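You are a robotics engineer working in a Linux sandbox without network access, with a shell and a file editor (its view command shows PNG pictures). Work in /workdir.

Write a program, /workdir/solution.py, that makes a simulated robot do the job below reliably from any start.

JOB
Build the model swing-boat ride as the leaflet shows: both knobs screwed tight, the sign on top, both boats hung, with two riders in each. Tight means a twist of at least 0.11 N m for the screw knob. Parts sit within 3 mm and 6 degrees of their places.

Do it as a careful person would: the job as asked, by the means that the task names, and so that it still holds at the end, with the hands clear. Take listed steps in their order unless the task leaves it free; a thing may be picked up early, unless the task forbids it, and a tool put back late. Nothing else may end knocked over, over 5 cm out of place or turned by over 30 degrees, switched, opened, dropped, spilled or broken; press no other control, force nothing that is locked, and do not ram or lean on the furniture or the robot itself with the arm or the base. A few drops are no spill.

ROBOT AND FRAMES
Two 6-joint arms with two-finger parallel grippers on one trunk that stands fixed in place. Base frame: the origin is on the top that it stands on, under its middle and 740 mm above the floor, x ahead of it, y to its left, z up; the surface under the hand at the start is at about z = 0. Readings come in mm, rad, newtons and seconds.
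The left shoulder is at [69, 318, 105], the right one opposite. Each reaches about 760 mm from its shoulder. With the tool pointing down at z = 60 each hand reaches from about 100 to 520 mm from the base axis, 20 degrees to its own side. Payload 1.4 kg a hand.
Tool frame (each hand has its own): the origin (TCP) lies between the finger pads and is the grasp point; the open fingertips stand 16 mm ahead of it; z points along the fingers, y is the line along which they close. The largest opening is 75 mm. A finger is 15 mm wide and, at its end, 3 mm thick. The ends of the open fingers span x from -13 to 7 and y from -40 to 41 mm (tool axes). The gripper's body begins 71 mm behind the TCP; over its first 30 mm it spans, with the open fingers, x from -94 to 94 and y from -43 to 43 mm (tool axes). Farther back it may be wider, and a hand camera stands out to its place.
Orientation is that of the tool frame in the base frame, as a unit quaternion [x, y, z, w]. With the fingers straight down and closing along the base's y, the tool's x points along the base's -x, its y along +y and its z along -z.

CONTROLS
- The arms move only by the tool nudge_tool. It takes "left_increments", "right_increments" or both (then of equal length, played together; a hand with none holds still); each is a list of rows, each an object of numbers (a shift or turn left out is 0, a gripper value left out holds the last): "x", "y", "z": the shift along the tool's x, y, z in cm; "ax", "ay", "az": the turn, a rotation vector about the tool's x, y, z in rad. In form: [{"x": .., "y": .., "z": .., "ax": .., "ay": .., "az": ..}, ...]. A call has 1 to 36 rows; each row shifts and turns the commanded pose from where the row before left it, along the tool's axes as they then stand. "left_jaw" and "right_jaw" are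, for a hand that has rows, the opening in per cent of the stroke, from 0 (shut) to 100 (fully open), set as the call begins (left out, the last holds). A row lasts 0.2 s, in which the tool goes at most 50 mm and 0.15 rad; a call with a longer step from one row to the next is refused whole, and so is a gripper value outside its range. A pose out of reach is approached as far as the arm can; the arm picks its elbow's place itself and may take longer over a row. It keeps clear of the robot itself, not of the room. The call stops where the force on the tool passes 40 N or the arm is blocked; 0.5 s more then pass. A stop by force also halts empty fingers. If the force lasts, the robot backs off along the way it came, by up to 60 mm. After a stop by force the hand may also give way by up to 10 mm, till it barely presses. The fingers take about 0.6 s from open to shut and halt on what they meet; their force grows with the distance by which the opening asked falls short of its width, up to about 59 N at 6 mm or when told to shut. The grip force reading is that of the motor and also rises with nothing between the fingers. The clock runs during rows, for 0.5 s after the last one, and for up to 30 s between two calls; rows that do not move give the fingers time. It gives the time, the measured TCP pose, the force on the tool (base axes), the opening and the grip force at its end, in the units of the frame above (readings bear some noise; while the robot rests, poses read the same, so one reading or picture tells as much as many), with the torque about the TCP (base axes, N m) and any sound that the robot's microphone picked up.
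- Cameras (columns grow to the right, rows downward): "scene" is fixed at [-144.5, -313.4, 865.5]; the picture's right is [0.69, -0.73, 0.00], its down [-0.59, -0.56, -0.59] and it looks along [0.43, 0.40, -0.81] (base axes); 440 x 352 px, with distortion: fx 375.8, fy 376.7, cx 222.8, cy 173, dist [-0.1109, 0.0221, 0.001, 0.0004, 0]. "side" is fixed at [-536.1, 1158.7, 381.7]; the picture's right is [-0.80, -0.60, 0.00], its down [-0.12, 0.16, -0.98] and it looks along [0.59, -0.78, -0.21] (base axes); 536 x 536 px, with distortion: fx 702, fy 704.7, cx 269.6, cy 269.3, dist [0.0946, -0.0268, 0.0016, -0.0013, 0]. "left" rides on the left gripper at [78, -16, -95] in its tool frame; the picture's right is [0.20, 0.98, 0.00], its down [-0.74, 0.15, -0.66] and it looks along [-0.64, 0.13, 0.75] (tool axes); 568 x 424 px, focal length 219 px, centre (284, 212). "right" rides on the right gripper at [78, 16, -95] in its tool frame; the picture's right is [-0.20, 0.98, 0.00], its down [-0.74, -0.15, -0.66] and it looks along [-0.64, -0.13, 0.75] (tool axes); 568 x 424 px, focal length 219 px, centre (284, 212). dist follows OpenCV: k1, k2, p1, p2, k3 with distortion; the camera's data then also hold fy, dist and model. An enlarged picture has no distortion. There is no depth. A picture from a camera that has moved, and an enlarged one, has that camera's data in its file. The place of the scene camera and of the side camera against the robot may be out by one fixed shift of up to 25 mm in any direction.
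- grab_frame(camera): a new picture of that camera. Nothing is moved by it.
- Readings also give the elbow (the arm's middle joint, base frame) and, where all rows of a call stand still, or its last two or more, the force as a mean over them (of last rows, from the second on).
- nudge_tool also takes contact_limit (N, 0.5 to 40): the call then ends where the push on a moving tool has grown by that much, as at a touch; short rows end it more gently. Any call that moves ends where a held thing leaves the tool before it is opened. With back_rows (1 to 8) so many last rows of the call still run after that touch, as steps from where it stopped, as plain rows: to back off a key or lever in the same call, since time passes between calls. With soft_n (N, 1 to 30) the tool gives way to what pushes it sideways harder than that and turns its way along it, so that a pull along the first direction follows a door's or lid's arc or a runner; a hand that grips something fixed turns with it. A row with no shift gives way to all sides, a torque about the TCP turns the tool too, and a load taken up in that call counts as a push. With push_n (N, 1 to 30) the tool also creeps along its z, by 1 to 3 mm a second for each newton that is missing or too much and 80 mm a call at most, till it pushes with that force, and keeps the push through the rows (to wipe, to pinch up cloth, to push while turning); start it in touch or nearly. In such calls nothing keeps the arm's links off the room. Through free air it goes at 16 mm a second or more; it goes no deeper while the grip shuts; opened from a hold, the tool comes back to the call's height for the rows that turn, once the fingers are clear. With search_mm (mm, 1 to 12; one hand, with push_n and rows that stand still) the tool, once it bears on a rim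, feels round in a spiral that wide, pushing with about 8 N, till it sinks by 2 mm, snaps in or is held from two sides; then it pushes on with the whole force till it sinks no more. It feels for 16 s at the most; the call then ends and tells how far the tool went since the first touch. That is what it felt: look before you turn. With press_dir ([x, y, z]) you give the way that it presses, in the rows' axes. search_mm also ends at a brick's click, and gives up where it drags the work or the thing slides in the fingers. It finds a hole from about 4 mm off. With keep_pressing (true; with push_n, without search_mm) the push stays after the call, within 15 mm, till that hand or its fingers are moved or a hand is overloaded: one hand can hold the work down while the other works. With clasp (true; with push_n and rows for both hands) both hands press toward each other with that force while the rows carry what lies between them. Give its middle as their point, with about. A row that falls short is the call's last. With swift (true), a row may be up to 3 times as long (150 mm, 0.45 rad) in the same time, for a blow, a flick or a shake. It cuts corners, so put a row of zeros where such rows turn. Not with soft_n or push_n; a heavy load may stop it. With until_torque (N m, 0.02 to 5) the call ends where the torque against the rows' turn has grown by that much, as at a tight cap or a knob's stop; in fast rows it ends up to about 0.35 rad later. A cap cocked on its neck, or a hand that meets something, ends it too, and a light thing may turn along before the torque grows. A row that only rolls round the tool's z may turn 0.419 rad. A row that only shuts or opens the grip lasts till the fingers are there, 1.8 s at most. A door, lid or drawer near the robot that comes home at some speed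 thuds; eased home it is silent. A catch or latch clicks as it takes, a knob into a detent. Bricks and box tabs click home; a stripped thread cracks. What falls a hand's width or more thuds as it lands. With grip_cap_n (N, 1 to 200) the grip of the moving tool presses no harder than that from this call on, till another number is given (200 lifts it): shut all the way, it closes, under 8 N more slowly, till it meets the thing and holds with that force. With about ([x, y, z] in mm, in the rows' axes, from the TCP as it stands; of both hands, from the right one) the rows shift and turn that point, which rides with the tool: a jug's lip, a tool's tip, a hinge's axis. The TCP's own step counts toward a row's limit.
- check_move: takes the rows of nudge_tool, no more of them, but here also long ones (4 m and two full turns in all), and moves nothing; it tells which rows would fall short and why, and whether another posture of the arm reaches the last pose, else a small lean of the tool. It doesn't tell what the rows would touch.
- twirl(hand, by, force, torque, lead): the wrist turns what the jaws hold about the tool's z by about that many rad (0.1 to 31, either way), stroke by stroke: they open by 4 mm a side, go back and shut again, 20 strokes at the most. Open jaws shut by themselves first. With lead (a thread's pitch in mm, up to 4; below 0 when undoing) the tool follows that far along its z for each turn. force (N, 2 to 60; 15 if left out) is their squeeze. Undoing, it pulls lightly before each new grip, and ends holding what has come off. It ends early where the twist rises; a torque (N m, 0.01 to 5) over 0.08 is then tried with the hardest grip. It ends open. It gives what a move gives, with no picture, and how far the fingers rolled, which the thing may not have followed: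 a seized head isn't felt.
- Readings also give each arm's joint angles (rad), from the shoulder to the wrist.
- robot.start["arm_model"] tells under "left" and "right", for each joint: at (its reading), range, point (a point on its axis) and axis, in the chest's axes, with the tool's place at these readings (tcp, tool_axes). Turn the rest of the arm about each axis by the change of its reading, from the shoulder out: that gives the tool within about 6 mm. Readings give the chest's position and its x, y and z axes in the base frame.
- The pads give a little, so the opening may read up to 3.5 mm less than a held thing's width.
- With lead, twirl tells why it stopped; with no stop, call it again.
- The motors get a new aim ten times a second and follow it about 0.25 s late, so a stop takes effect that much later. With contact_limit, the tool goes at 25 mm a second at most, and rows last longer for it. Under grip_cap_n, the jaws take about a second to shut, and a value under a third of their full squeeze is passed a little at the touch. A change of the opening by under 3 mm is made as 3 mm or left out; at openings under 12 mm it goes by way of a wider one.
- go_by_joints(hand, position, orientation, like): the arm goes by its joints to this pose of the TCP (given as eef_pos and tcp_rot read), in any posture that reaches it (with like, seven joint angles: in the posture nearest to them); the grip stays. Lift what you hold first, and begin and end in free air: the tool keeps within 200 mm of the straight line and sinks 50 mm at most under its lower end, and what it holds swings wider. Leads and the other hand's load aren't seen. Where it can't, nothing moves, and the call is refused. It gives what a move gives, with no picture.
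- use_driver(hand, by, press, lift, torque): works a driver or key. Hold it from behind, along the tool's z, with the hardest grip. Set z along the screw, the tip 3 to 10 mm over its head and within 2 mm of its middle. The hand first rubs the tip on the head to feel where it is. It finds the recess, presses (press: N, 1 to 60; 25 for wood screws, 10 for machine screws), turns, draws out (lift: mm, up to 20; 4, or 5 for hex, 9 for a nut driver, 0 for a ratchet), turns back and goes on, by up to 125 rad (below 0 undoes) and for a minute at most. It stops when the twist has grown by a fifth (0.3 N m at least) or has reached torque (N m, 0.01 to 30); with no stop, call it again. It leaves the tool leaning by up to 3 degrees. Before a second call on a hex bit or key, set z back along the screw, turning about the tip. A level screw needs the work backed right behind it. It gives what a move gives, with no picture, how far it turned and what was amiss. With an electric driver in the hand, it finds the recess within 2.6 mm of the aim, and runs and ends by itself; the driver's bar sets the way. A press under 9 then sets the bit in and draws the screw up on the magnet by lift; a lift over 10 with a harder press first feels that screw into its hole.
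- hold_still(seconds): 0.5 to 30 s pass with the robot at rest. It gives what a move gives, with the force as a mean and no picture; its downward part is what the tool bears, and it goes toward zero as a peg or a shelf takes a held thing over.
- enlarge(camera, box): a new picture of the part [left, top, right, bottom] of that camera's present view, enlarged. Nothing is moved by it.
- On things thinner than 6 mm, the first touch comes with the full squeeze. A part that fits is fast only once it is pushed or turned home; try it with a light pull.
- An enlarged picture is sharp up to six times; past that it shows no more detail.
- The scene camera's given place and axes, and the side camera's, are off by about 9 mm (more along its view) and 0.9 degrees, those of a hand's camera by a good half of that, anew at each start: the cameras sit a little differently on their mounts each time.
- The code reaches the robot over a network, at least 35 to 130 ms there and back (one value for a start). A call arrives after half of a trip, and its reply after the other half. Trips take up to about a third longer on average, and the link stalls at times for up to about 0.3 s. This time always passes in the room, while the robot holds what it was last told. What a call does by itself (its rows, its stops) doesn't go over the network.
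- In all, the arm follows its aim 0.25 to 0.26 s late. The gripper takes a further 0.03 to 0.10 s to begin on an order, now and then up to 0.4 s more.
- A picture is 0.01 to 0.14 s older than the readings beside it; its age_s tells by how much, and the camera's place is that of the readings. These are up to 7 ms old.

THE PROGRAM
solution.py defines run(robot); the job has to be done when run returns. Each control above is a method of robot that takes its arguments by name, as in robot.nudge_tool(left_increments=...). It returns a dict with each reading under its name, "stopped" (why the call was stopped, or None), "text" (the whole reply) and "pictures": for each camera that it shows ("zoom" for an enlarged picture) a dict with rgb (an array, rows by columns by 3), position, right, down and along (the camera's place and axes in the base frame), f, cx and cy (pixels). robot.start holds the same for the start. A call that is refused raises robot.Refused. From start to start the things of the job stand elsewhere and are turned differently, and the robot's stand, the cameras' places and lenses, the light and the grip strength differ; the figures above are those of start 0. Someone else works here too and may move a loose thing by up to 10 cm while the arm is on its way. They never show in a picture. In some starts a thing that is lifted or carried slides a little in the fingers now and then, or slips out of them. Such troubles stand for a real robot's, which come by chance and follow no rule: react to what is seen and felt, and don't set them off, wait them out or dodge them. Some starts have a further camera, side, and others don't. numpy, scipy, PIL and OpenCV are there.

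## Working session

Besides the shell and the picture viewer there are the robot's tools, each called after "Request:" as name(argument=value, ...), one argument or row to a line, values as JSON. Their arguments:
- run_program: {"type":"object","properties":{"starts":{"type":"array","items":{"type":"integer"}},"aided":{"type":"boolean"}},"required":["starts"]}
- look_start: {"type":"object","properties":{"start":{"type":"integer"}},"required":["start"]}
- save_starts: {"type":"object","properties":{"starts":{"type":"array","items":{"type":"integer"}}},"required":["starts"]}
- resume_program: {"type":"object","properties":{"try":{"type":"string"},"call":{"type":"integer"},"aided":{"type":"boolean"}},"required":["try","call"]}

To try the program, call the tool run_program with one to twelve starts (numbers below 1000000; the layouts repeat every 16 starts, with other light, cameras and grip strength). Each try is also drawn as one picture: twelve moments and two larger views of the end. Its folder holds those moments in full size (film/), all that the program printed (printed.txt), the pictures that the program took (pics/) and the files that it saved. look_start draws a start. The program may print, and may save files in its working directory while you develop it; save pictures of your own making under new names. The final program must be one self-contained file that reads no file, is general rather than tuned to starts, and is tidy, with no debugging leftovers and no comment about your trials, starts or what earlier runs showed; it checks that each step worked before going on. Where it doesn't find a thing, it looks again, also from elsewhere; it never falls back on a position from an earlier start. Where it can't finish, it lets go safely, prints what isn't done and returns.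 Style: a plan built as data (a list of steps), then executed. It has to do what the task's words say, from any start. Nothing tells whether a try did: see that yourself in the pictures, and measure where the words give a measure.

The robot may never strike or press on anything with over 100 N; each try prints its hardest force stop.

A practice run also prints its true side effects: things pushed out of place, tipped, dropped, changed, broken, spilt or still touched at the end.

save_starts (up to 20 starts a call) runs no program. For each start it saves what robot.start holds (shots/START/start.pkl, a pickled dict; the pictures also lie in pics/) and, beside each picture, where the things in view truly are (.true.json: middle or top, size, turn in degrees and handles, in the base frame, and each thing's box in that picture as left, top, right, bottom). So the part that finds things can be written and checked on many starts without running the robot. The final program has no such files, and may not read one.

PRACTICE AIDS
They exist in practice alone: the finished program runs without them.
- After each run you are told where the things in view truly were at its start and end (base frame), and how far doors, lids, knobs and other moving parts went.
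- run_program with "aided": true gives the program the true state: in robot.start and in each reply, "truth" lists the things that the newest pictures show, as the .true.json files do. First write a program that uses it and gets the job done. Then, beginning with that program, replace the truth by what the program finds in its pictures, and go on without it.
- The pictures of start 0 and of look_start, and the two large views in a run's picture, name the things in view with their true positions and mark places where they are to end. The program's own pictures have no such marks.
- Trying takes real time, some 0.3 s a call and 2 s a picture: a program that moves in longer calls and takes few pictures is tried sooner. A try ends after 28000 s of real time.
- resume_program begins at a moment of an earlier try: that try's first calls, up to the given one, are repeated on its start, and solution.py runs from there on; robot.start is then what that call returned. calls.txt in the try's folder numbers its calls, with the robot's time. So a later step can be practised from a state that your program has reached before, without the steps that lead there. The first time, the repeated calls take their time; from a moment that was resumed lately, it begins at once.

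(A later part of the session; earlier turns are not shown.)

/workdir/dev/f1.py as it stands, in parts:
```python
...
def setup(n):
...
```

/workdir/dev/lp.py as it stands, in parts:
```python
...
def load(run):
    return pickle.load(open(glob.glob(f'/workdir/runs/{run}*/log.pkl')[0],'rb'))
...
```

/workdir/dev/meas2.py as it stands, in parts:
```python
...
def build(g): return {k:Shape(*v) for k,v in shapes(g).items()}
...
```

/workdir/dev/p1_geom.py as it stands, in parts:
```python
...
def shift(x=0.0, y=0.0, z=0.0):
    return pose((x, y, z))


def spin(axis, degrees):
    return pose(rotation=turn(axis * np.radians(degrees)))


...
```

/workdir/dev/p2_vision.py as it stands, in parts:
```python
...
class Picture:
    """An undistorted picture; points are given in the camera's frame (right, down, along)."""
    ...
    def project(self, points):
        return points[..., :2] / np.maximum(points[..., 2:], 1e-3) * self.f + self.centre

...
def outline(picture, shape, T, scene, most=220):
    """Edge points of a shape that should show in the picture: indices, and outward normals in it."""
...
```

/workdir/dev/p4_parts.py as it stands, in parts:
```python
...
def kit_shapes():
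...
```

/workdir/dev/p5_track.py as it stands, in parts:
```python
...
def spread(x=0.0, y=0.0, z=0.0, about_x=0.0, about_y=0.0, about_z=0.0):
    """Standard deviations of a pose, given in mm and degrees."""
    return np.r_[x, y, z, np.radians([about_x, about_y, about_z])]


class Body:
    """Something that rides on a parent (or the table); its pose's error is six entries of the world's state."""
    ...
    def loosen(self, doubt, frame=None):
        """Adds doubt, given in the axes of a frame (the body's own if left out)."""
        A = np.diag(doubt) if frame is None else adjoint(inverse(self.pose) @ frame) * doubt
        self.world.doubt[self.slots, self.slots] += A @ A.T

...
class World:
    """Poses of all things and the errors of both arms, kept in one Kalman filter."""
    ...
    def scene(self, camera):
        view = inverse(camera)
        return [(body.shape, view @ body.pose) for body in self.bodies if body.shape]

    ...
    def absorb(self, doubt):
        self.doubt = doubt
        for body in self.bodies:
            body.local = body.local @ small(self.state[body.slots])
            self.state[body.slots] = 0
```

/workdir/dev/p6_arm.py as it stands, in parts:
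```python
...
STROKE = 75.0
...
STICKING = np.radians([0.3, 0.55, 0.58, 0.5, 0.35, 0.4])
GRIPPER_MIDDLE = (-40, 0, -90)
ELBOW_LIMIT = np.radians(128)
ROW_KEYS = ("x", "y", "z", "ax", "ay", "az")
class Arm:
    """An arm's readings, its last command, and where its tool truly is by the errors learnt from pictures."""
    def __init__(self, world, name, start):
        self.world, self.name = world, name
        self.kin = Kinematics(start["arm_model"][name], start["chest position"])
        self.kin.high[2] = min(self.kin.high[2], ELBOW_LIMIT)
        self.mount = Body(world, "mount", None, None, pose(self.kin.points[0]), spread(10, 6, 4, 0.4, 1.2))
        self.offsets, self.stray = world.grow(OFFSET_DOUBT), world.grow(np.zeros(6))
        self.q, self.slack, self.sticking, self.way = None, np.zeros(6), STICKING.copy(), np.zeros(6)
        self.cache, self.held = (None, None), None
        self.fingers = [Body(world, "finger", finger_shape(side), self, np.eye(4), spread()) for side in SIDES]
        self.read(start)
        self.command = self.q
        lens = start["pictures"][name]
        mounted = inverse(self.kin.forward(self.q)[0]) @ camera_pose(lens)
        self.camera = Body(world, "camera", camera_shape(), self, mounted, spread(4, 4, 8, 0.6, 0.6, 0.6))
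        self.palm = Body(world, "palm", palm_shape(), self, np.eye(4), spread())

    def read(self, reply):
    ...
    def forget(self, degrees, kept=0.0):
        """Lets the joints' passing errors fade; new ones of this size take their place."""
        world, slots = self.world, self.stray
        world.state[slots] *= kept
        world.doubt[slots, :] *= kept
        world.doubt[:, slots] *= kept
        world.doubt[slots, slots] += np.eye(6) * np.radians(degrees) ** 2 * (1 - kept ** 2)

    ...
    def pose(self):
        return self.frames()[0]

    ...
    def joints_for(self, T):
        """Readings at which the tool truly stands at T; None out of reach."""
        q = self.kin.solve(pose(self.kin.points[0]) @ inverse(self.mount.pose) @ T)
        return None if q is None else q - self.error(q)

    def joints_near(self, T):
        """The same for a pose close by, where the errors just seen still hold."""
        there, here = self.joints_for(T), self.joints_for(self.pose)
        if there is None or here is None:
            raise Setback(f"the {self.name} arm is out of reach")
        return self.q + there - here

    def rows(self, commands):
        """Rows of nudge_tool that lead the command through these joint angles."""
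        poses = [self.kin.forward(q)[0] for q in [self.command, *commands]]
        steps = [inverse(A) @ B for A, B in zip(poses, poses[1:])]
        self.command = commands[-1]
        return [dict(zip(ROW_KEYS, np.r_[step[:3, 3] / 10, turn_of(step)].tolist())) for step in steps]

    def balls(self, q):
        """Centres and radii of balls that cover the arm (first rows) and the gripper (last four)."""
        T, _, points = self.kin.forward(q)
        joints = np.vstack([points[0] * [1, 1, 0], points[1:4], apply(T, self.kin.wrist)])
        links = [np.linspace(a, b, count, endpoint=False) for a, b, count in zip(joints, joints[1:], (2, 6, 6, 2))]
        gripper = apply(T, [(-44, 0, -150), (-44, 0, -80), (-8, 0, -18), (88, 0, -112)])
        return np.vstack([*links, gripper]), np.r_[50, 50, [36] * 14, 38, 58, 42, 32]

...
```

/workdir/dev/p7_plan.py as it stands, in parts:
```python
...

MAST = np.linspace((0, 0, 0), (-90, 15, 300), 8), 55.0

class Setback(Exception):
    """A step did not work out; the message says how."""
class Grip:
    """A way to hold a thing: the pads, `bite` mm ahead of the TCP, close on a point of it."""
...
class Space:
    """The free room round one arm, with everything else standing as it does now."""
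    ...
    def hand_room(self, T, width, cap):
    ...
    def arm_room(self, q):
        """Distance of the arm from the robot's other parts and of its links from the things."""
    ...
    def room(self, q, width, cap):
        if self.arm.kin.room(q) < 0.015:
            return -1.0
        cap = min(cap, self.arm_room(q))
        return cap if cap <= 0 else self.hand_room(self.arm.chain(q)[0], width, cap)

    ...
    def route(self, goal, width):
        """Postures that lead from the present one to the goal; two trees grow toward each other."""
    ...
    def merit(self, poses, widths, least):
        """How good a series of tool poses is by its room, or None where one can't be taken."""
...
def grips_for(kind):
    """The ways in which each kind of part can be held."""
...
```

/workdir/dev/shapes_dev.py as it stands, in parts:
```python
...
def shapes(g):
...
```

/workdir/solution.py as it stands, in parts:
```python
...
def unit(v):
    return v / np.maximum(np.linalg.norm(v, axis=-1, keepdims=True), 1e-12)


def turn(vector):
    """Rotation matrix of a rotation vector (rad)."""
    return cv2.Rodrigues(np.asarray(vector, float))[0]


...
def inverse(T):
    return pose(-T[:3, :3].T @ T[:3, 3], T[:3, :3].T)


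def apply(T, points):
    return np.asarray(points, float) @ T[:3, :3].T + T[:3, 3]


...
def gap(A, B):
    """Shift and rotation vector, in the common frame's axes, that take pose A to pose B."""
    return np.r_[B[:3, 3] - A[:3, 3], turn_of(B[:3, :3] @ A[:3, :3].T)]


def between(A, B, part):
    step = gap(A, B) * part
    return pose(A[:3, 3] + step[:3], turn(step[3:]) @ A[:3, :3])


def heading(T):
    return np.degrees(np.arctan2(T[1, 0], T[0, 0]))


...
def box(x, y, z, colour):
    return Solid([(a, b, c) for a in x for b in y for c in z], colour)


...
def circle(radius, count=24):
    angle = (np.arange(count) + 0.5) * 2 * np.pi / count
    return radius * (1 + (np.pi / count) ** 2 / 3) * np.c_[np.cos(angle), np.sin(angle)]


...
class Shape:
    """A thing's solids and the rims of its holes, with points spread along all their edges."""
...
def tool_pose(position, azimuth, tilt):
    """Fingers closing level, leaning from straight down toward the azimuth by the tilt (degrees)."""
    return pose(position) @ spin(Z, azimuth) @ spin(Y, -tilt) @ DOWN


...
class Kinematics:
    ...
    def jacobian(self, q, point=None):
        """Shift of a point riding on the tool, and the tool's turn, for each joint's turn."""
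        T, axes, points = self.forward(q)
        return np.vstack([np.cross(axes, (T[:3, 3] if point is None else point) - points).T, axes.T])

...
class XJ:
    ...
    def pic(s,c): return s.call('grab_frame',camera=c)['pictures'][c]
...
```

```bash
cd /workdir/dev; cat > f2.py <<'E'
__name__='x';exec(open('/workdir/dev/f1.py').read())
def place(W,arms,fix,thing,goals):
    sp=Space(arms['left'],None,fix[:1],[thing]);c=[]
    for g in GR[thing.kind]:
        Ts=[G@g.pose for G in goals];m=sp.merit(Ts,[g.opening]+[g.width]*(len(Ts)-1),1)
        if m is not None: c.append((m+g.merit,g.azimuth,g.tilt))
    return '%4.1f/%3d/%3d'%max(c) if c else '     x      '
GR={k:grips_for(k) for k in S if k not in('base','board')}
for r in map(int,sys.argv[1:]):
  for phi in(0,20,35,50,70,90):
    W,arms,th,fix=setup(1)
    for k in th:
        for b in th[k]: b.local=shift(0,-3000,0)
    B=shift(60+r,300,0)@spin(Z,-90+phi);th['base'][0].local=B
    def do(thing,goal,ups):
        o=place(W,arms,fix,thing,[goal]+[goal@shift(*u) for u in ups]);thing.local=goal;return o
    o=[do(f,B@shift(s*100,0,22),[(0,0,25)]) for f,s in zip(th['frame'],(1,-1))]
    o=[do(th['beam'][0],B@shift(0,0,163),[(0,0,28)])]+[do(f,B@shift(s*100,0,169),[(0,0,20)]) for f,s in zip(th['knob'],(1,-1))]+[do(th['sign'][0],B@shift(0,0,169),[(0,0,18)])]
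    o+=[do(f,B@shift(s*50,0,53),[(0,0,18),(0,35,18)]) for f,s in zip(th['boat'],(-1,1))]
    o+=[do(d,B@shift(s*50,v*29,53+21.8-6),[(0,0,12)]) for d,(s,v) in zip(th['rider'],((-1,1),(1,1),(-1,-1),(1,-1)))]
    print(r,'%2d'%phi,*o,sep='|')
E
export OMP_NUM_THREADS=1; (python3 f2.py 210 250 290 > /tmp/a.txt & python3 f2.py 330 370 410 > /tmp/b.txt; wait); echo 'r phi beam knob knob sign boat boat far far near near'; cat /tmp/a.txt /tmp/b.txt
```

```text
r phi beam knob knob sign boat boat far far near near
210| 0|     x      | 0.9/ 30/ 30| 0.9/150/ 30|-1.0/ 90/ 15|-0.9/ 90/ 30|-0.9/ 90/ 30| 0.3/ 80/ -5| 0.3/ 80/ -5|     x      |     x      
210|20|     x      | 1.0/ 20/ 20| 0.9/ 70/ 30|-1.1/ 90/ 15|-0.9/ 90/ 30|-0.9/ 90/ 35| 0.3/ 80/ -5| 0.3/100/ -5|     x      |     x      
210|35| 0.5/  0/ 30| 1.1/ 20/ 20| 0.9/ 70/ 30| 0.0/  0/ 35|-0.9/ 90/ 30|-0.9/ 90/ 45| 0.3/ 80/ -5| 0.3/ 80/ -5|     x      |-1.2/280/  0
210|50| 0.9/  0/ 30| 1.1/ 20/ 20| 0.8/ 70/ 30| 0.6/  0/ 35|-1.2/ 90/ 45|-1.2/ 90/ 45| 0.3/ 80/ -5| 0.3/ 80/ -5|     x      |-0.1/280/ -5
210|70| 1.0/  0/ 25| 1.2/ 10/ 20| 0.4/ 30/ 30| 0.7/  0/ 25|     x      |     x      | 0.0/ 70/-10| 0.3/ 80/ -5|     x      | 0.3/280/ -5
210|90| 1.0/  0/ 20| 1.2/  0/ 20| 0.4/ 10/ 40| 0.8/  0/ 25|     x      |     x      |-0.2/ 60/-15| 0.3/ 80/ -5|-0.2/300/-15| 0.3/260/ -5
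250| 0|     x      | 1.0/100/ 20| 1.0/ 80/ 20|-0.9/ 90/ 15|-0.9/ 90/ 35|-0.9/ 90/ 35| 0.2/ 90/  0| 0.2/ 90/  0|     x      |     x      
250|20|     x      | 1.0/ 20/ 20| 1.0/ 80/ 20|-1.0/ 90/ 15|-0.9/ 90/ 30|-0.9/ 90/ 35| 0.2/ 80/ -5| 0.2/ 90/  0|     x      |     x      
250|35| 0.8/  0/ 35| 1.1/ 20/ 20| 1.0/ 80/ 20| 0.4/  0/ 40|-0.9/ 90/ 35|-0.9/ 90/ 45| 0.3/100/ -5| 0.2/ 90/  0|     x      | 0.0/280/ -5
250|50| 1.0/  0/ 25| 1.1/ 20/ 20| 0.9/ 70/ 30| 0.7/  0/ 30|-0.9/ 90/ 35|-0.9/ 90/ 60| 0.3/ 80/ -5| 0.3/100/ -5|     x      | 0.3/280/ -5
250|70| 1.1/  0/ 20| 1.1/ 10/ 20| 0.9/ 20/ 30| 0.8/  0/ 25|     x      |     x      | 0.3/ 80/ -5| 0.3/ 80/ -5|-0.3/300/-15| 0.3/260/ -5
250|90| 1.1/  0/ 20| 1.1/  0/ 20| 0.9/  0/ 30| 0.8/  0/ 20|     x      |     x      | 0.0/ 70/-10| 0.3/ 80/ -5| 0.1/290/ -5| 0.3/260/ -5
290| 0|     x      | 1.0/100/ 20| 1.0/ 80/ 20|-0.9/ 90/ 15|-0.9/ 90/ 35|-0.9/ 90/ 35| 0.2/ 90/  0| 0.2/ 90/  0|     x      |     x      
290|20|-0.4/180/-30| 1.0/ 20/ 30| 1.1/ 80/ 20|-1.0/ 90/ 15|-0.9/ 90/ 35|-0.9/ 90/ 45| 0.2/ 90/  0| 0.2/ 90/  0|     x      |     x      
290|35| 0.9/  0/ 35| 1.0/ 20/ 20| 1.1/ 70/ 20| 0.6/180/-25|-0.9/ 90/ 35|-0.9/ 90/ 55| 0.2/ 90/  0| 0.2/ 90/  0|     x      |-0.1/280/-15
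290|50| 1.0/  0/ 25| 1.0/ 20/ 20| 1.0/ 70/ 20| 0.7/  0/ 25|-0.9/ 90/ 45|-0.9/ 90/ 60| 0.3/100/ -5| 0.2/ 90/  0|-0.2/290/ -5| 0.3/280/ -5
290|70| 1.1/  0/ 20| 1.0/350/ 30| 1.0/ 20/ 30| 0.8/  0/ 20|     x      |     x      | 0.3/ 80/ -5| 0.3/100/ -5| 0.2/290/ -5| 0.3/260/ -5
290|90| 1.1/  0/ 20| 1.0/350/ 30| 1.0/350/ 30| 0.8/  0/ 20|     x      |     x      | 0.3/ 80/ -5| 0.3/ 80/ -5| 0.3/290/ -5| 0.3/260/ -5
330| 0|     x      | 1.0/100/ 20| 1.0/ 80/ 20|-1.0/ 90/ 15|-0.9/ 90/ 45|-0.9/ 90/ 45| 0.0/ 90/  0| 0.0/ 90/  0|     x      |     x      
330|20| 0.3/180/-25| 1.0/ 20/ 30| 1.1/ 80/ 20|-1.0/ 90/ 45|-0.9/ 90/ 35|-0.9/ 90/ 45| 0.2/ 90/  0|-0.1/ 90/  0|     x      |     x      
330|35| 0.9/180/-25| 1.0/ 20/ 30| 1.1/ 70/ 20| 0.7/180/-25|-0.9/ 90/ 45|-0.9/ 90/ 60| 0.2/ 90/  0|-0.1/ 90/  0|-0.3/300/-15|-0.3/280/-15
330|50| 1.0/  0/ 25| 1.0/ 20/ 30| 1.1/ 70/ 20| 0.7/  0/ 25|-0.9/ 90/ 45|-0.9/ 90/ 60| 0.2/ 90/  0|-0.1/ 90/  0| 0.3/290/ -5| 0.3/280/ -5
330|70| 1.1/  0/ 20| 1.0/350/ 30| 1.1/ 20/ 20| 0.8/  0/ 25|     x      |     x      | 0.3/ 80/ -5| 0.1/110/ -5| 0.3/290/ -5| 0.3/260/ -5
330|90| 1.1/  0/ 20| 1.0/350/ 30| 1.1/  0/ 20| 0.8/  0/ 20|     x      |     x      | 0.3/ 80/ -5| 0.3/100/ -5| 0.3/290/ -5| 0.3/260/ -5
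370| 0|     x      | 1.0/110/ 30| 1.0/ 70/ 30|-0.9/ 90/ 55|-0.9/ 90/ 45|-0.9/ 90/ 45|     x      |     x      |     x      |     x      
370|20| 0.1/  0/ 50| 1.0/ 20/ 30| 1.1/ 80/ 20|-0.8/ 90/ 55|-0.9/ 90/ 45|-0.9/ 90/ 55|-0.2/ 90/  0|     x      |     x      |     x      
370|35| 0.9/  0/ 35| 1.0/ 20/ 30| 1.1/ 70/ 20| 0.7/180/-25|-0.9/ 90/ 45|-0.9/ 90/ 60| 0.0/ 90/  0|     x      | 0.0/300/-15|-0.7/280/-15
370|50| 1.0/  0/ 25| 1.0/ 20/ 30| 1.1/ 70/ 20| 0.7/  0/ 30|-0.8/ 90/ 60|-0.9/ 90/ 60| 0.2/ 90/  0|     x      | 0.3/290/ -5| 0.3/280/ -5
370|70| 1.1/  0/ 20| 0.9/ 20/ 30| 1.1/ 20/ 20| 0.8/  0/ 25|-1.4/ 90/ 45|     x      | 0.3/100/ -5|-0.1/120/-15| 0.3/290/ -5| 0.3/260/ -5
370|90| 1.1/  0/ 20| 0.9/  0/ 30| 1.1/  0/ 20| 0.8/  0/ 25|     x      |     x      | 0.3/ 80/ -5| 0.1/110/-10| 0.3/260/ -5| 0.1/250/ -5
410| 0|     x      | 1.0/110/ 30| 1.0/ 70/ 30|-0.7/ 90/ 55|-0.9/ 90/ 45|-0.9/ 90/ 55|     x      |     x      |     x      |     x      
410|20|     x      | 0.8/ 60/ 30| 1.0/ 80/ 20|-0.7/ 90/ 55|-0.9/ 90/ 45|-0.9/ 90/ 60|     x      |     x      |     x      |     x      
410|35| 0.8/  0/ 35| 0.8/ 20/ 40| 1.1/ 70/ 20| 0.6/  0/ 40|-0.9/ 90/ 45|-0.9/ 90/ 60|     x      |     x      | 0.0/300/-15|-0.8/290/-10
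410|50| 0.9/  0/ 30| 0.8/ 20/ 40| 1.1/ 70/ 20| 0.7/  0/ 30|-0.8/ 90/ 60|-0.9/ 90/ 60|-0.2/ 90/  0|     x      | 0.3/290/ -5| 0.2/280/ -5
410|70| 1.0/  0/ 25| 0.8/ 20/ 40| 1.1/ 20/ 20| 0.8/  0/ 25|-1.2/ 90/ 60|     x      | 0.1/ 90/  0|     x      | 0.3/290/ -5| 0.1/260/-10
410|90| 1.0/  0/ 25| 0.8/350/ 40| 1.2/  0/ 20| 0.8/  0/ 25|     x      |     x      | 0.3/100/ -5| 0.0/120/-15| 0.3/260/ -5|-0.0/240/-15
```

```bash
cd /workdir/dev; cat > c10.py <<'E'
__name__='x';exec(open('/workdir/dev/f1.py').read());import re
out,am=pickle.load(open(glob.glob('../runs/009*/chk.pkl')[0],'rb'))
W,arms,th,fix=setup(1);a=arms['left']
bb=lambda a,ra,b,rb:(np.linalg.norm(a[:,None]-b,axis=2)-ra[:,None]-rb)
def f(q):
    c,r=a.balls(q);D=bb(c[-4:],r[-4:],c[:7],r[:7]);return np.r_[np.degrees(q[2]),D[:,:2].min(1),D[:,2:].min(1),bb(c[2:],r[2:],MAST[0],np.full(8,55.)).min()]
ok=[]
for Q,r in out:
    m=re.search(r'row (\d+)',r['text']);i=int(m.group(1)) if m else 38
    if m and 'body' in r['text']: print(f(Q[i]).round(0))
    ok+=[f(q) for q in Q[max(i-8,0):i-1]]
ok=np.array(ok);print('ok max j3',np.sort(ok[:,0])[-30::3]);print(np.sort(ok[:,1:],0)[[0,5,20,60]].round(0))
W,arms,th,fix=setup(8);a=arms['left'];b=th['beam'][0];sp=Space(a,arms['right'],fix,[b])
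for g in grips_for('beam')[::2]:
    q=a.joints_for(b.pose@g.pose);print(g.azimuth,g.tilt,np.degrees(q).round(0),round(sp.arm_room(q)),round(sp.hand_room(b.pose@g.pose,40,10),1))
E
python3 c10.py
```

```text
[138. 121.  44.  29. 143.  79.  17.  23. 112. 132.]
[144. 106.  52.  33.  39.  64.  24.  28.  29. 119.]
[106. 249. 207. 195. 191. 181. 170. 191. 187. -32.]
[133. 153.  88.  44.  59. 105.  54.  21. -23. 201.]
[140. 150. 113.  97.  21. 110.  81.  77. -19. 176.]
[143. 108.  49.  40.  92.  78.  34.  43.  41.  59.]
[140. 118.  51.  33. 108.  75.  21.  26.  91.  62.]
[133. 165. 114.  84.  47. 117.  78.  56.  -4. 171.]
[140. 158. 128. 118.  27. 117.  94.  95. -12. 161.]
[136. 132.  56.  24. 118.  89.  29.  14.  73. 200.]
[147. 129. 104. 101.   4.  92.  74.  86. -23. 111.]
[121. 229. 208. 214. 158. 184. 181. 207. 157. -21.]
[151.  84.  42.  71. 128.  64.  42.  85. 104. 166.]
[144. 105.  42.  37. 107.  72.  24.  44.  99. 115.]
[137. 162. 123. 104.  34. 118.  87.  78. -10.  69.]
[142. 151. 124. 118.  24. 116.  97. 105.  -4. 211.]
[132. 147.  70.  26. 104. 101.  43.  12.  56. 188.]
[118. 220. 178. 184. 221. 178. 165. 184. 167. -26.]
[136. 147.  90.  54.  44. 101.  54.  29. -24.  19.]
[139. 122.  48.  27. 123.  81.  22.  20.  86. 141.]
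[136. 139.  68.  33.  96.  91.  34.  13.  62. 128.]
[149.  81.  25.  54. 149.  59.  21.  67. 127. 204.]
[136. 132.  57.   7.  69.  83.  21. -19.  11. 167.]
[140. 119.  46.  32. 131.  77.  18.  24. 103. 118.]
[144. 108.  46.  63. 168.  69.  18.  54. 139. 143.]
ok max j3 [149.83 151.14 153.26 154.9  156.23 157.38 159.02 160.71 162.38 164.04]
[[ 78.  31.  -4. -12.  50.  10.  -7. -19. -39.]
 [ 95.  44.  19.  -4.  65.  29.   9. -13. -18.]
 [106.  60.  42.  25.  76.  36.  26.  -1.  -6.]
 [125.  74.  52.  43.  90.  50.  40.   7.  18.]]
0 -35 [ -39.  -50.  167.   35.  113. -144.] 17 5.4
0 -25 [ -47.  -42.  159.   41.  104. -148.] 30 5.3
0 -15 [ -53.  -33.  151.   48.   97. -153.] 30 5.5
0 -5 [ -57.  -24.  143.   55.   92. -157.] 30 5.9
0 5 [ -61.  -14.  135.   63.   88. -160.] 30 5.7
0 15 [ -64.   -4.  127.   71.   86. -163.] 30 4.9
0 25 [ -66.    5.  119.   80.   84. -166.] 30 4.4
0 35 [ -68.   15.  111.   88.   82. -169.] 30 4.1
0 45 [ -69.   24.  103.   97.   81. -171.] 30 4.2
180 -35 [-70.  33.  96.  85.  84.   9.] 30 5.4
180 -25 [-70.  24. 104.  77.  85.  10.] 30 5.3
180 -15 [-69.  15. 111.  68.  87.  12.] 30 5.5
180 -5 [-67.   5. 119.  60.  89.  14.] 30 5.9
180 5 [-66.  -4. 127.  52.  91.  15.] 30 5.7
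180 15 [-63. -14. 135.  44.  95.  17.] 29 4.9
180 25 [-61. -24. 143.  37.  99.  19.] 16 4.4
180 35 [-57. -34. 151.  29. 104.  20.] 8 4.1
180 45 [-52. -44. 159.  23. 110.  22.] -1 4.2
```

```bash
cd /workdir/dev; python3 - <<'E'
s=open('p6_arm.py').read()
s=s.replace("ELBOW_LIMIT = np.radians(128)","ELBOW_LIMIT = np.radians(152)").replace("38, 58, 42, 32]","38, 76, 64, 36]")
s=s.replace("self.q, self.slack, self.sticking, self.way = None, np.zeros(6), STICKING.copy(), np.zeros(6)","self.q, self.slack, self.sticking = None, np.zeros(6), np.array([-STICKING, 0 * STICKING, STICKING])")
open('p6_arm.py','w').write(s)
s=open('p7_plan.py').read()
s=s.replace("8), 55.0","8), 45.0")
open('p7_plan.py','w').write(s)
E
cat > p8_act.py <<'E'


# ---------------------------------------------------------------- moving and looking

FULL_GRIP = 200
STANDING = spread(1, 1, 0.05, 0.02, 0.02, 1)


class Hands:
    """The robot's controls, wrapped so that every reply and picture goes into the world's state."""

    def __init__(self, robot):
        self.robot, self.world, self.shapes = robot, World(), kit_shapes()
        self.arms = [Arm(self.world, name, robot.start) for name in ("left", "right")]
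        self.fixtures = [(Shape([box((-400, 900), (-1100, 1100), (-50, 0), "")], spacing=300), np.eye(4))]

    def things(self, *kinds):
        return [body for body in self.world.bodies if body.kind in (kinds or self.shapes)]

    def other(self, arm):
        return self.arms[arm is self.arms[0]]

    def space(self, arm, skip=()):
        return Space(arm, self.other(arm), self.fixtures, skip)

    def call(self, control, **arguments):
        reply = getattr(self.robot, control)(**arguments)
        for arm in self.arms:
            arm.read(reply)
        return reply

    def send(self, arm, commands, **options):
        """Leads the arm's command through these joint angles, a row each."""
        for first in range(0, len(commands), 36):
            reply = self.call("nudge_tool", **{arm.name + "_increments": arm.rows(commands[first:first + 36])}, **options)
            if reply["stopped"] or any("out of reach" in key for key in reply):
                arm.command = arm.q
                raise Setback(f"the {arm.name} arm stopped: {reply['stopped'] or 'out of reach'}")

    def follow(self, arm, postures, pace=30.0, free=True):
        """Goes through the postures at about `pace` mm a row; each joint's command leads by its friction."""
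        commands, here, way = [], arm.q, np.zeros(6, int)
        for q in postures:
            step = q - here
            far = max(np.linalg.norm(arm.kin.jacobian(p)[:3] @ step) for p in (here, q, (here + q) / 2))
            angle = max(np.linalg.norm(arm.kin.jacobian(p)[3:] @ step) for p in (here, q, (here + q) / 2))
            count = int(max(far, 300 * angle) / pace) + 1
            way = np.where(abs(step) > 0.0006, np.sign(step), 0).astype(int)
            commands += list(np.linspace(here, q, count + 1)[1:] + arm.sticking[way + 1, range(6)])
            here = q
        self.send(arm, commands)
        lag = arm.command - arm.q
        if free and abs(lag).max() > 0.035:
            arm.command = arm.q + arm.sticking[way + 1, range(6)]
        elif free:
            moved = np.flatnonzero(abs(step) > 0.02)
            arm.sticking[way[moved] + 1, moved] += 0.2 * (lag[moved] - arm.sticking[way[moved] + 1, moved])

    def glide(self, arm, T, pace=6.0, free=True):
        """Takes the tool straight to a pose nearby."""
        start, step = arm.pose, gap(arm.pose, T)
        count = int(max(np.linalg.norm(step[:3]) / 15, np.linalg.norm(step[3:]) / 0.1)) + 1
        self.follow(arm, [arm.joints_near(between(start, T, (k + 1) / count)) for k in range(count)], pace, free)

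    def travel(self, arm, T, skip=()):
        goal = arm.joints_for(T)
        if arm.kin.room(goal) < 0.015:
            raise Setback(f"the {arm.name} arm can't reach there")
        self.follow(arm, self.space(arm, skip).route(goal, arm.width))

    def shake_down(self, arm, goal, size=1.5):
        """Comes to rest at a posture by a dying quiver, which leaves no joint stuck to one side."""
        band, bias = (arm.sticking[2] - arm.sticking[0]) / 2, (arm.sticking[2] + arm.sticking[0]) / 2
        swings = np.linspace(size, 0.5, 7) * (-1) ** np.arange(7)
        self.send(arm, [goal + bias + swing * band for swing in swings for _ in range(2)] + [goal + bias])

    def jaw(self, arm, opening, cap=FULL_GRIP):
        self.send(arm, [arm.command], grip_cap_n=cap, **{arm.name + "_jaw": float(np.clip(100 * opening / STROKE, 0, 100))})

    def pictures(self, arm, spots):
        """A picture of the hand's camera, and an enlarged one round each spot (a point and a radius)."""
        whole = Picture(self.robot.grab_frame(camera=arm.name)["pictures"][arm.name])
        pictures = [whole]
        for point, radius in spots:
            seen = apply(inverse(arm.camera.pose), point)
            half = whole.size / whole.size[1] * np.clip(radius * whole.f / max(seen[2], 40), 36, 150)
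            middle = np.clip(whole.project(seen), half, whole.size - half)
            frame = np.r_[middle - half, middle + half].round().astype(int).tolist()
            pictures.append(Picture(self.robot.enlarge(camera=arm.name, box=frame)["pictures"]["zoom"]))
        return pictures

    def look(self, arm, spots=(), extra=()):
        """Updates the world from the hand's camera; gives how well each thing in view matched."""
        pictures = self.pictures(arm, spots)
        doubt, match = self.world.fit(arm.camera, pictures, self.things() + list(extra))
        self.world.absorb(doubt)
        self.last = pictures
        return match
E
cat > devlib.py <<'E'


# ================= dev
import pickle,sys,types,os,time
np.set_printoptions(precision=2,suppress=True,linewidth=200)
NAMES={'ride base':('base',0),'a-frame':('frame',20),'cross beam':('beam',34),'swing boat':('boat',20),'rider doll':('rider',20),'ride sign':('sign',20),'screw knob':('knob',20),'frame board':('board',0),'boat board':('board',0)}
class Spy:
    Refused=None
    def __init__(s,r,n=0): s.r=r;s.n=n;s.start=r.start;s.Refused=r.Refused;s.truth=r.start.get('truth');s.last=r.start
    def __getattr__(s,k):
        f=getattr(s.r,k)
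        def g(**kw):
            s.n+=1;r=f(**kw)
            if r.get('truth'): s.truth=r['truth']
            if 'time' in r: s.last=r
            for key in r:
                if 'sound' in key or 'reach' in key or 'heard' in key: print('   #',s.n,key,r[key])
            if r.get('stopped'): print('   #',s.n,'STOPPED',r['stopped'])
            return r
        return g
def _mod():
    m=sys.modules.get(__name__) or types.ModuleType(__name__)
    for k,v in list(globals().items()):
        if isinstance(v,type) and v.__module__==__name__: setattr(m,k,v)
    sys.modules[__name__]=m
def checkpoint(B,tag):
    _mod();r=B.robot;B.robot=None;last=getattr(B,'last',None);B.last=None
    pickle.dump((B,r.n),open(f'ck_{r.n}_{tag}.pkl','wb'));B.robot=r;B.last=last;print('== checkpoint',tag,r.n,'t',r.last['time'])
def restore(robot,path):
    _mod();B,n=pickle.load(open(path,'rb'));B.robot=Spy(robot,n);return B
def overlay(pic,scene,scale=1):
    im=(pic.rgb*255).astype(np.uint8).copy()
    for sh,T in scene:
        P=apply(T,sh.points[outline(pic,sh,T,scene,300)[0]])
        for q in pic.project(P): cv2.circle(im,tuple((q*16).round().clip(-1e6,1e6).astype(int).tolist()),10,(0,255,255) if sh.solids[0].colour!='green' else (255,0,255),-1,cv2.LINE_AA,4)
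    return im
def snap(B,arm,tag,pictures=None):
    for k,p in enumerate(pictures or B.last): cv2.imwrite(f'd{B.robot.n:04d}_{k}_{tag}.jpg',overlay(p,B.world.scene(arm.camera.pose))[...,::-1])
def fmt(e): return f'{e[:3]} {np.degrees(e[3:])}'
def mt(m): return ' '.join(f'{b.kind}:{v:.2f}' for b,v in m.items())
def truth(B,name): return [(t['centre'],t.get('yaw'),t.get('tilt')) for t in B.robot.truth if t['name']==name]
def seed_from_truth(B):
    tr={t['name']:t for t in B.robot.truth};T=lambda t:shift(*t['centre'][:2])@spin(Z,t['yaw'])
    FB,BB=T(tr['frame board']),T(tr['boat board'])
    L=[('board',FB),('board',BB),('base',T(tr['ride base']))]+[('frame',FB@shift(x,75,20)) for x in(70,-30)]+[('knob',FB@shift(x,-40,20)) for x in(70,-30)]+[('beam',FB@shift(0,-110,34))]
    L+=[('boat',BB@shift(x,70,20)) for x in(-70,30)]+[('rider',BB@shift(x,-100,20)) for x in(-85,-30,25,80)]+[('sign',BB@shift(0,-35,20))]
    for k,P in L: Body(B.world,k,B.shapes[k],None,P,spread(2,2,.05,.02,.02,1))
    far=max(apply(b.pose,b.shape.corners)[:,0].max() for b in B.things('board'))
    B.fixtures.append((Shape([box((0,100),(-150,500),(0,300),'')],spacing=100),shift(far+10,0,0)@spin(Y,25)))
def around(arm,az,r,z,tilt,roll=0): return tool_pose(arm.kin.points[0]*[1,1,0]+[r*np.cos(np.radians(az)),r*np.sin(np.radians(az)),z],az+roll,tilt)
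def rise(B):
    for arm in B.arms:
        T=arm.pose;out=unit((T[:3,3]-arm.kin.points[0])*[1,1,0])
        B.follow(arm,[arm.joints_for(pose(T[:3,3]+Z*up,turn(np.cross(out,Z)*np.radians(t))@T[:3,:3])) for up,t in((20,0),(50,8),(80,18),(115,30))],15)
def park(B,arm):
    B.travel(arm,around(arm,75 if arm.name=='left' else -45,230,250,30))
def dev_survey(B):
    L,R=B.arms;park(B,R)
    for arm,views in((L,((-20,0),(10,-30),(40,20),(-45,25))),(R,((50,0),(25,30),(45,-30)))):
        for az,roll in views:
            B.travel(arm,around(arm,az,210,215,25,roll));m=B.look(arm,extra=arm.fingers)
        park(B,arm)
E
cat > build.sh <<'E'
#!/bin/bash
# build.sh TAIL  : dev build
cd /workdir/dev; cat p[0-9]*_*.py devlib.py "$@" > ../solution.py; python3 -m py_compile ../solution.py
E
chmod +x build.sh
cat > x1.py <<'E'
def run(robot):
    B=Hands(Spy(robot));seed_from_truth(B);rise(B);dev_survey(B);checkpoint(B,'survey')
    L=B.arms[0];base=B.things('base')[0]
    g=Grip((115.7,0,17),90,0,11,18.6,29);T=base.pose@g.pose
    B.jaw(L,g.opening);B.travel(L,shift(z=30)@T);m=B.look(L,[(T[:3,3],45)]);print(mt(m));snap(B,L,'hover')
    T=base.pose@g.pose;B.glide(L,shift(z=8)@T);print(fmt(gap(L.pose,shift(z=8)@T)));m=B.look(L,[(T[:3,3],35)]);snap(B,L,'low')
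    T=base.pose@g.pose;B.glide(L,T);print(fmt(gap(L.pose,T)));m=B.look(L,[(T[:3,3],35)]);snap(B,L,'in');print(fmt(gap(L.pose,base.pose@g.pose)))
    B.jaw(L,0);print(L.width,L.grip_force)
    P0=base.pose;T0=L.pose;rel=inverse(P0)@T0
    B.follow(L,[L.joints_near(P0@spin(Z,a)@shift(z=1)@rel) for a in range(5,56,5)],10,False)
    base.put(None,P0@spin(Z,55),spread(8,8,.5,.3,.3,5));L.forget(.5);m=B.look(L);print(mt(m),fmt(gap(P0@spin(Z,55),base.pose)),L.force);snap(B,L,'turned')
    B.jaw(L,27);B.glide(L,shift(z=40)@L.pose);L.forget(.1);base.loosen(spread(2,2,0,0,0,2));m=B.look(L);print(mt(m),base.pose[:3,3],heading(base.pose),truth(B,'ride base'))
    park(B,L)
E
./build.sh x1.py
```

```text
(no output)
```

Request:
run_program(
  starts=[1],
  aided=true,
)

```text
start 1: the program ran to its end; ended at 64 s after 36 calls; force stops 0; side effects: none; picture: runs/010_start1/film.png
truly, at the start (base frame, mm): ride base middle [274.0, 270.0, 11.0], turned -81.0 degrees; a-frame middle [329.0, 589.0, 91.0], turned -87.0 degrees; a-frame middle [334.0, 490.0, 91.0], turned -87.0 degrees; cross beam middle [146.0, 550.0, 34.0], turned -87.0 degrees; swing boat middle [350.0, 55.0, 88.0], turned -90.0 degrees; swing boat middle [350.0, -45.0, 88.0], turned -90.0 degrees; rider doll middle [180.0, 70.0, 39.0], turned -90.0 degrees; rider doll middle [180.0, 15.0, 39.0], turned -90.0 degrees; rider doll middle [180.0, -40.0, 39.0], turned -90.0 degrees; rider doll middle [180.0, -95.0, 39.0], turned -90.0 degrees; ride sign middle [245.0, -15.0, 33.0], turned -90.0 degrees; screw knob middle [214.0, 584.0, 34.0], turned -87.0 degrees; screw knob middle [219.0, 484.0, 34.0], turned -87.0 degrees; swing-boat ride leaflet middle [545.0, 254.0, 133.0],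 turned -91.0 degrees; frame board middle [256.0, 556.0, 14.0], turned -87.0 degrees; boat board middle [280.0, -15.0, 10.0], turned -90.0 degrees
truly, at the end (base frame, mm): ride base middle [273.0, 274.0, 11.0], turned -29.0 degrees; a-frame middle [329.0, 589.0, 91.0], turned -87.0 degrees; a-frame middle [334.0, 490.0, 91.0], turned -87.0 degrees; cross beam middle [146.0, 550.0, 34.0], turned -87.0 degrees; swing boat middle [350.0, 55.0, 88.0], turned -90.0 degrees; swing boat middle [350.0, -45.0, 88.0], turned -90.0 degrees; rider doll middle [180.0, 15.0, 39.0], turned -90.0 degrees; rider doll middle [180.0, -40.0, 39.0], turned -90.0 degrees; rider doll middle [180.0, -95.0, 39.0], turned -90.0 degrees; ride sign middle [245.0, -15.0, 33.0], turned -90.0 degrees; screw knob middle [214.0, 584.0, 34.0], turned -87.0 degrees; screw knob middle [219.0, 484.0, 34.0], turned -87.0 degrees; frame board middle [256.0, 556.0, 14.0], turned -87.0 degrees
== checkpoint survey 19 t 37.4
board:0.91 board:0.94 base:0.92 frame:0.97 boat:0.50
[ 1.8   1.19 -0.47] [ 0.53 -0.44 -0.08]
[ 0.47  1.53 -0.67] [0.59 0.03 0.08]
[ 0.54  1.5  -0.71] [0.58 0.06 0.21]
18.3 49.9
board:0.94 base:0.93 knob:0.98 knob:0.83 beam:0.54 [ 0.46  3.63 -0.2 ] [-0.23  0.25 -2.78] [-0.2 -1.7  0.7]
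board:0.99 base:0.95 knob:1.00 knob:0.89 beam:0.66 [273.75 274.18  -0.07] -29.254911406926226 [([273.0, 274.0, 11.0], -29.0, 0)]
```

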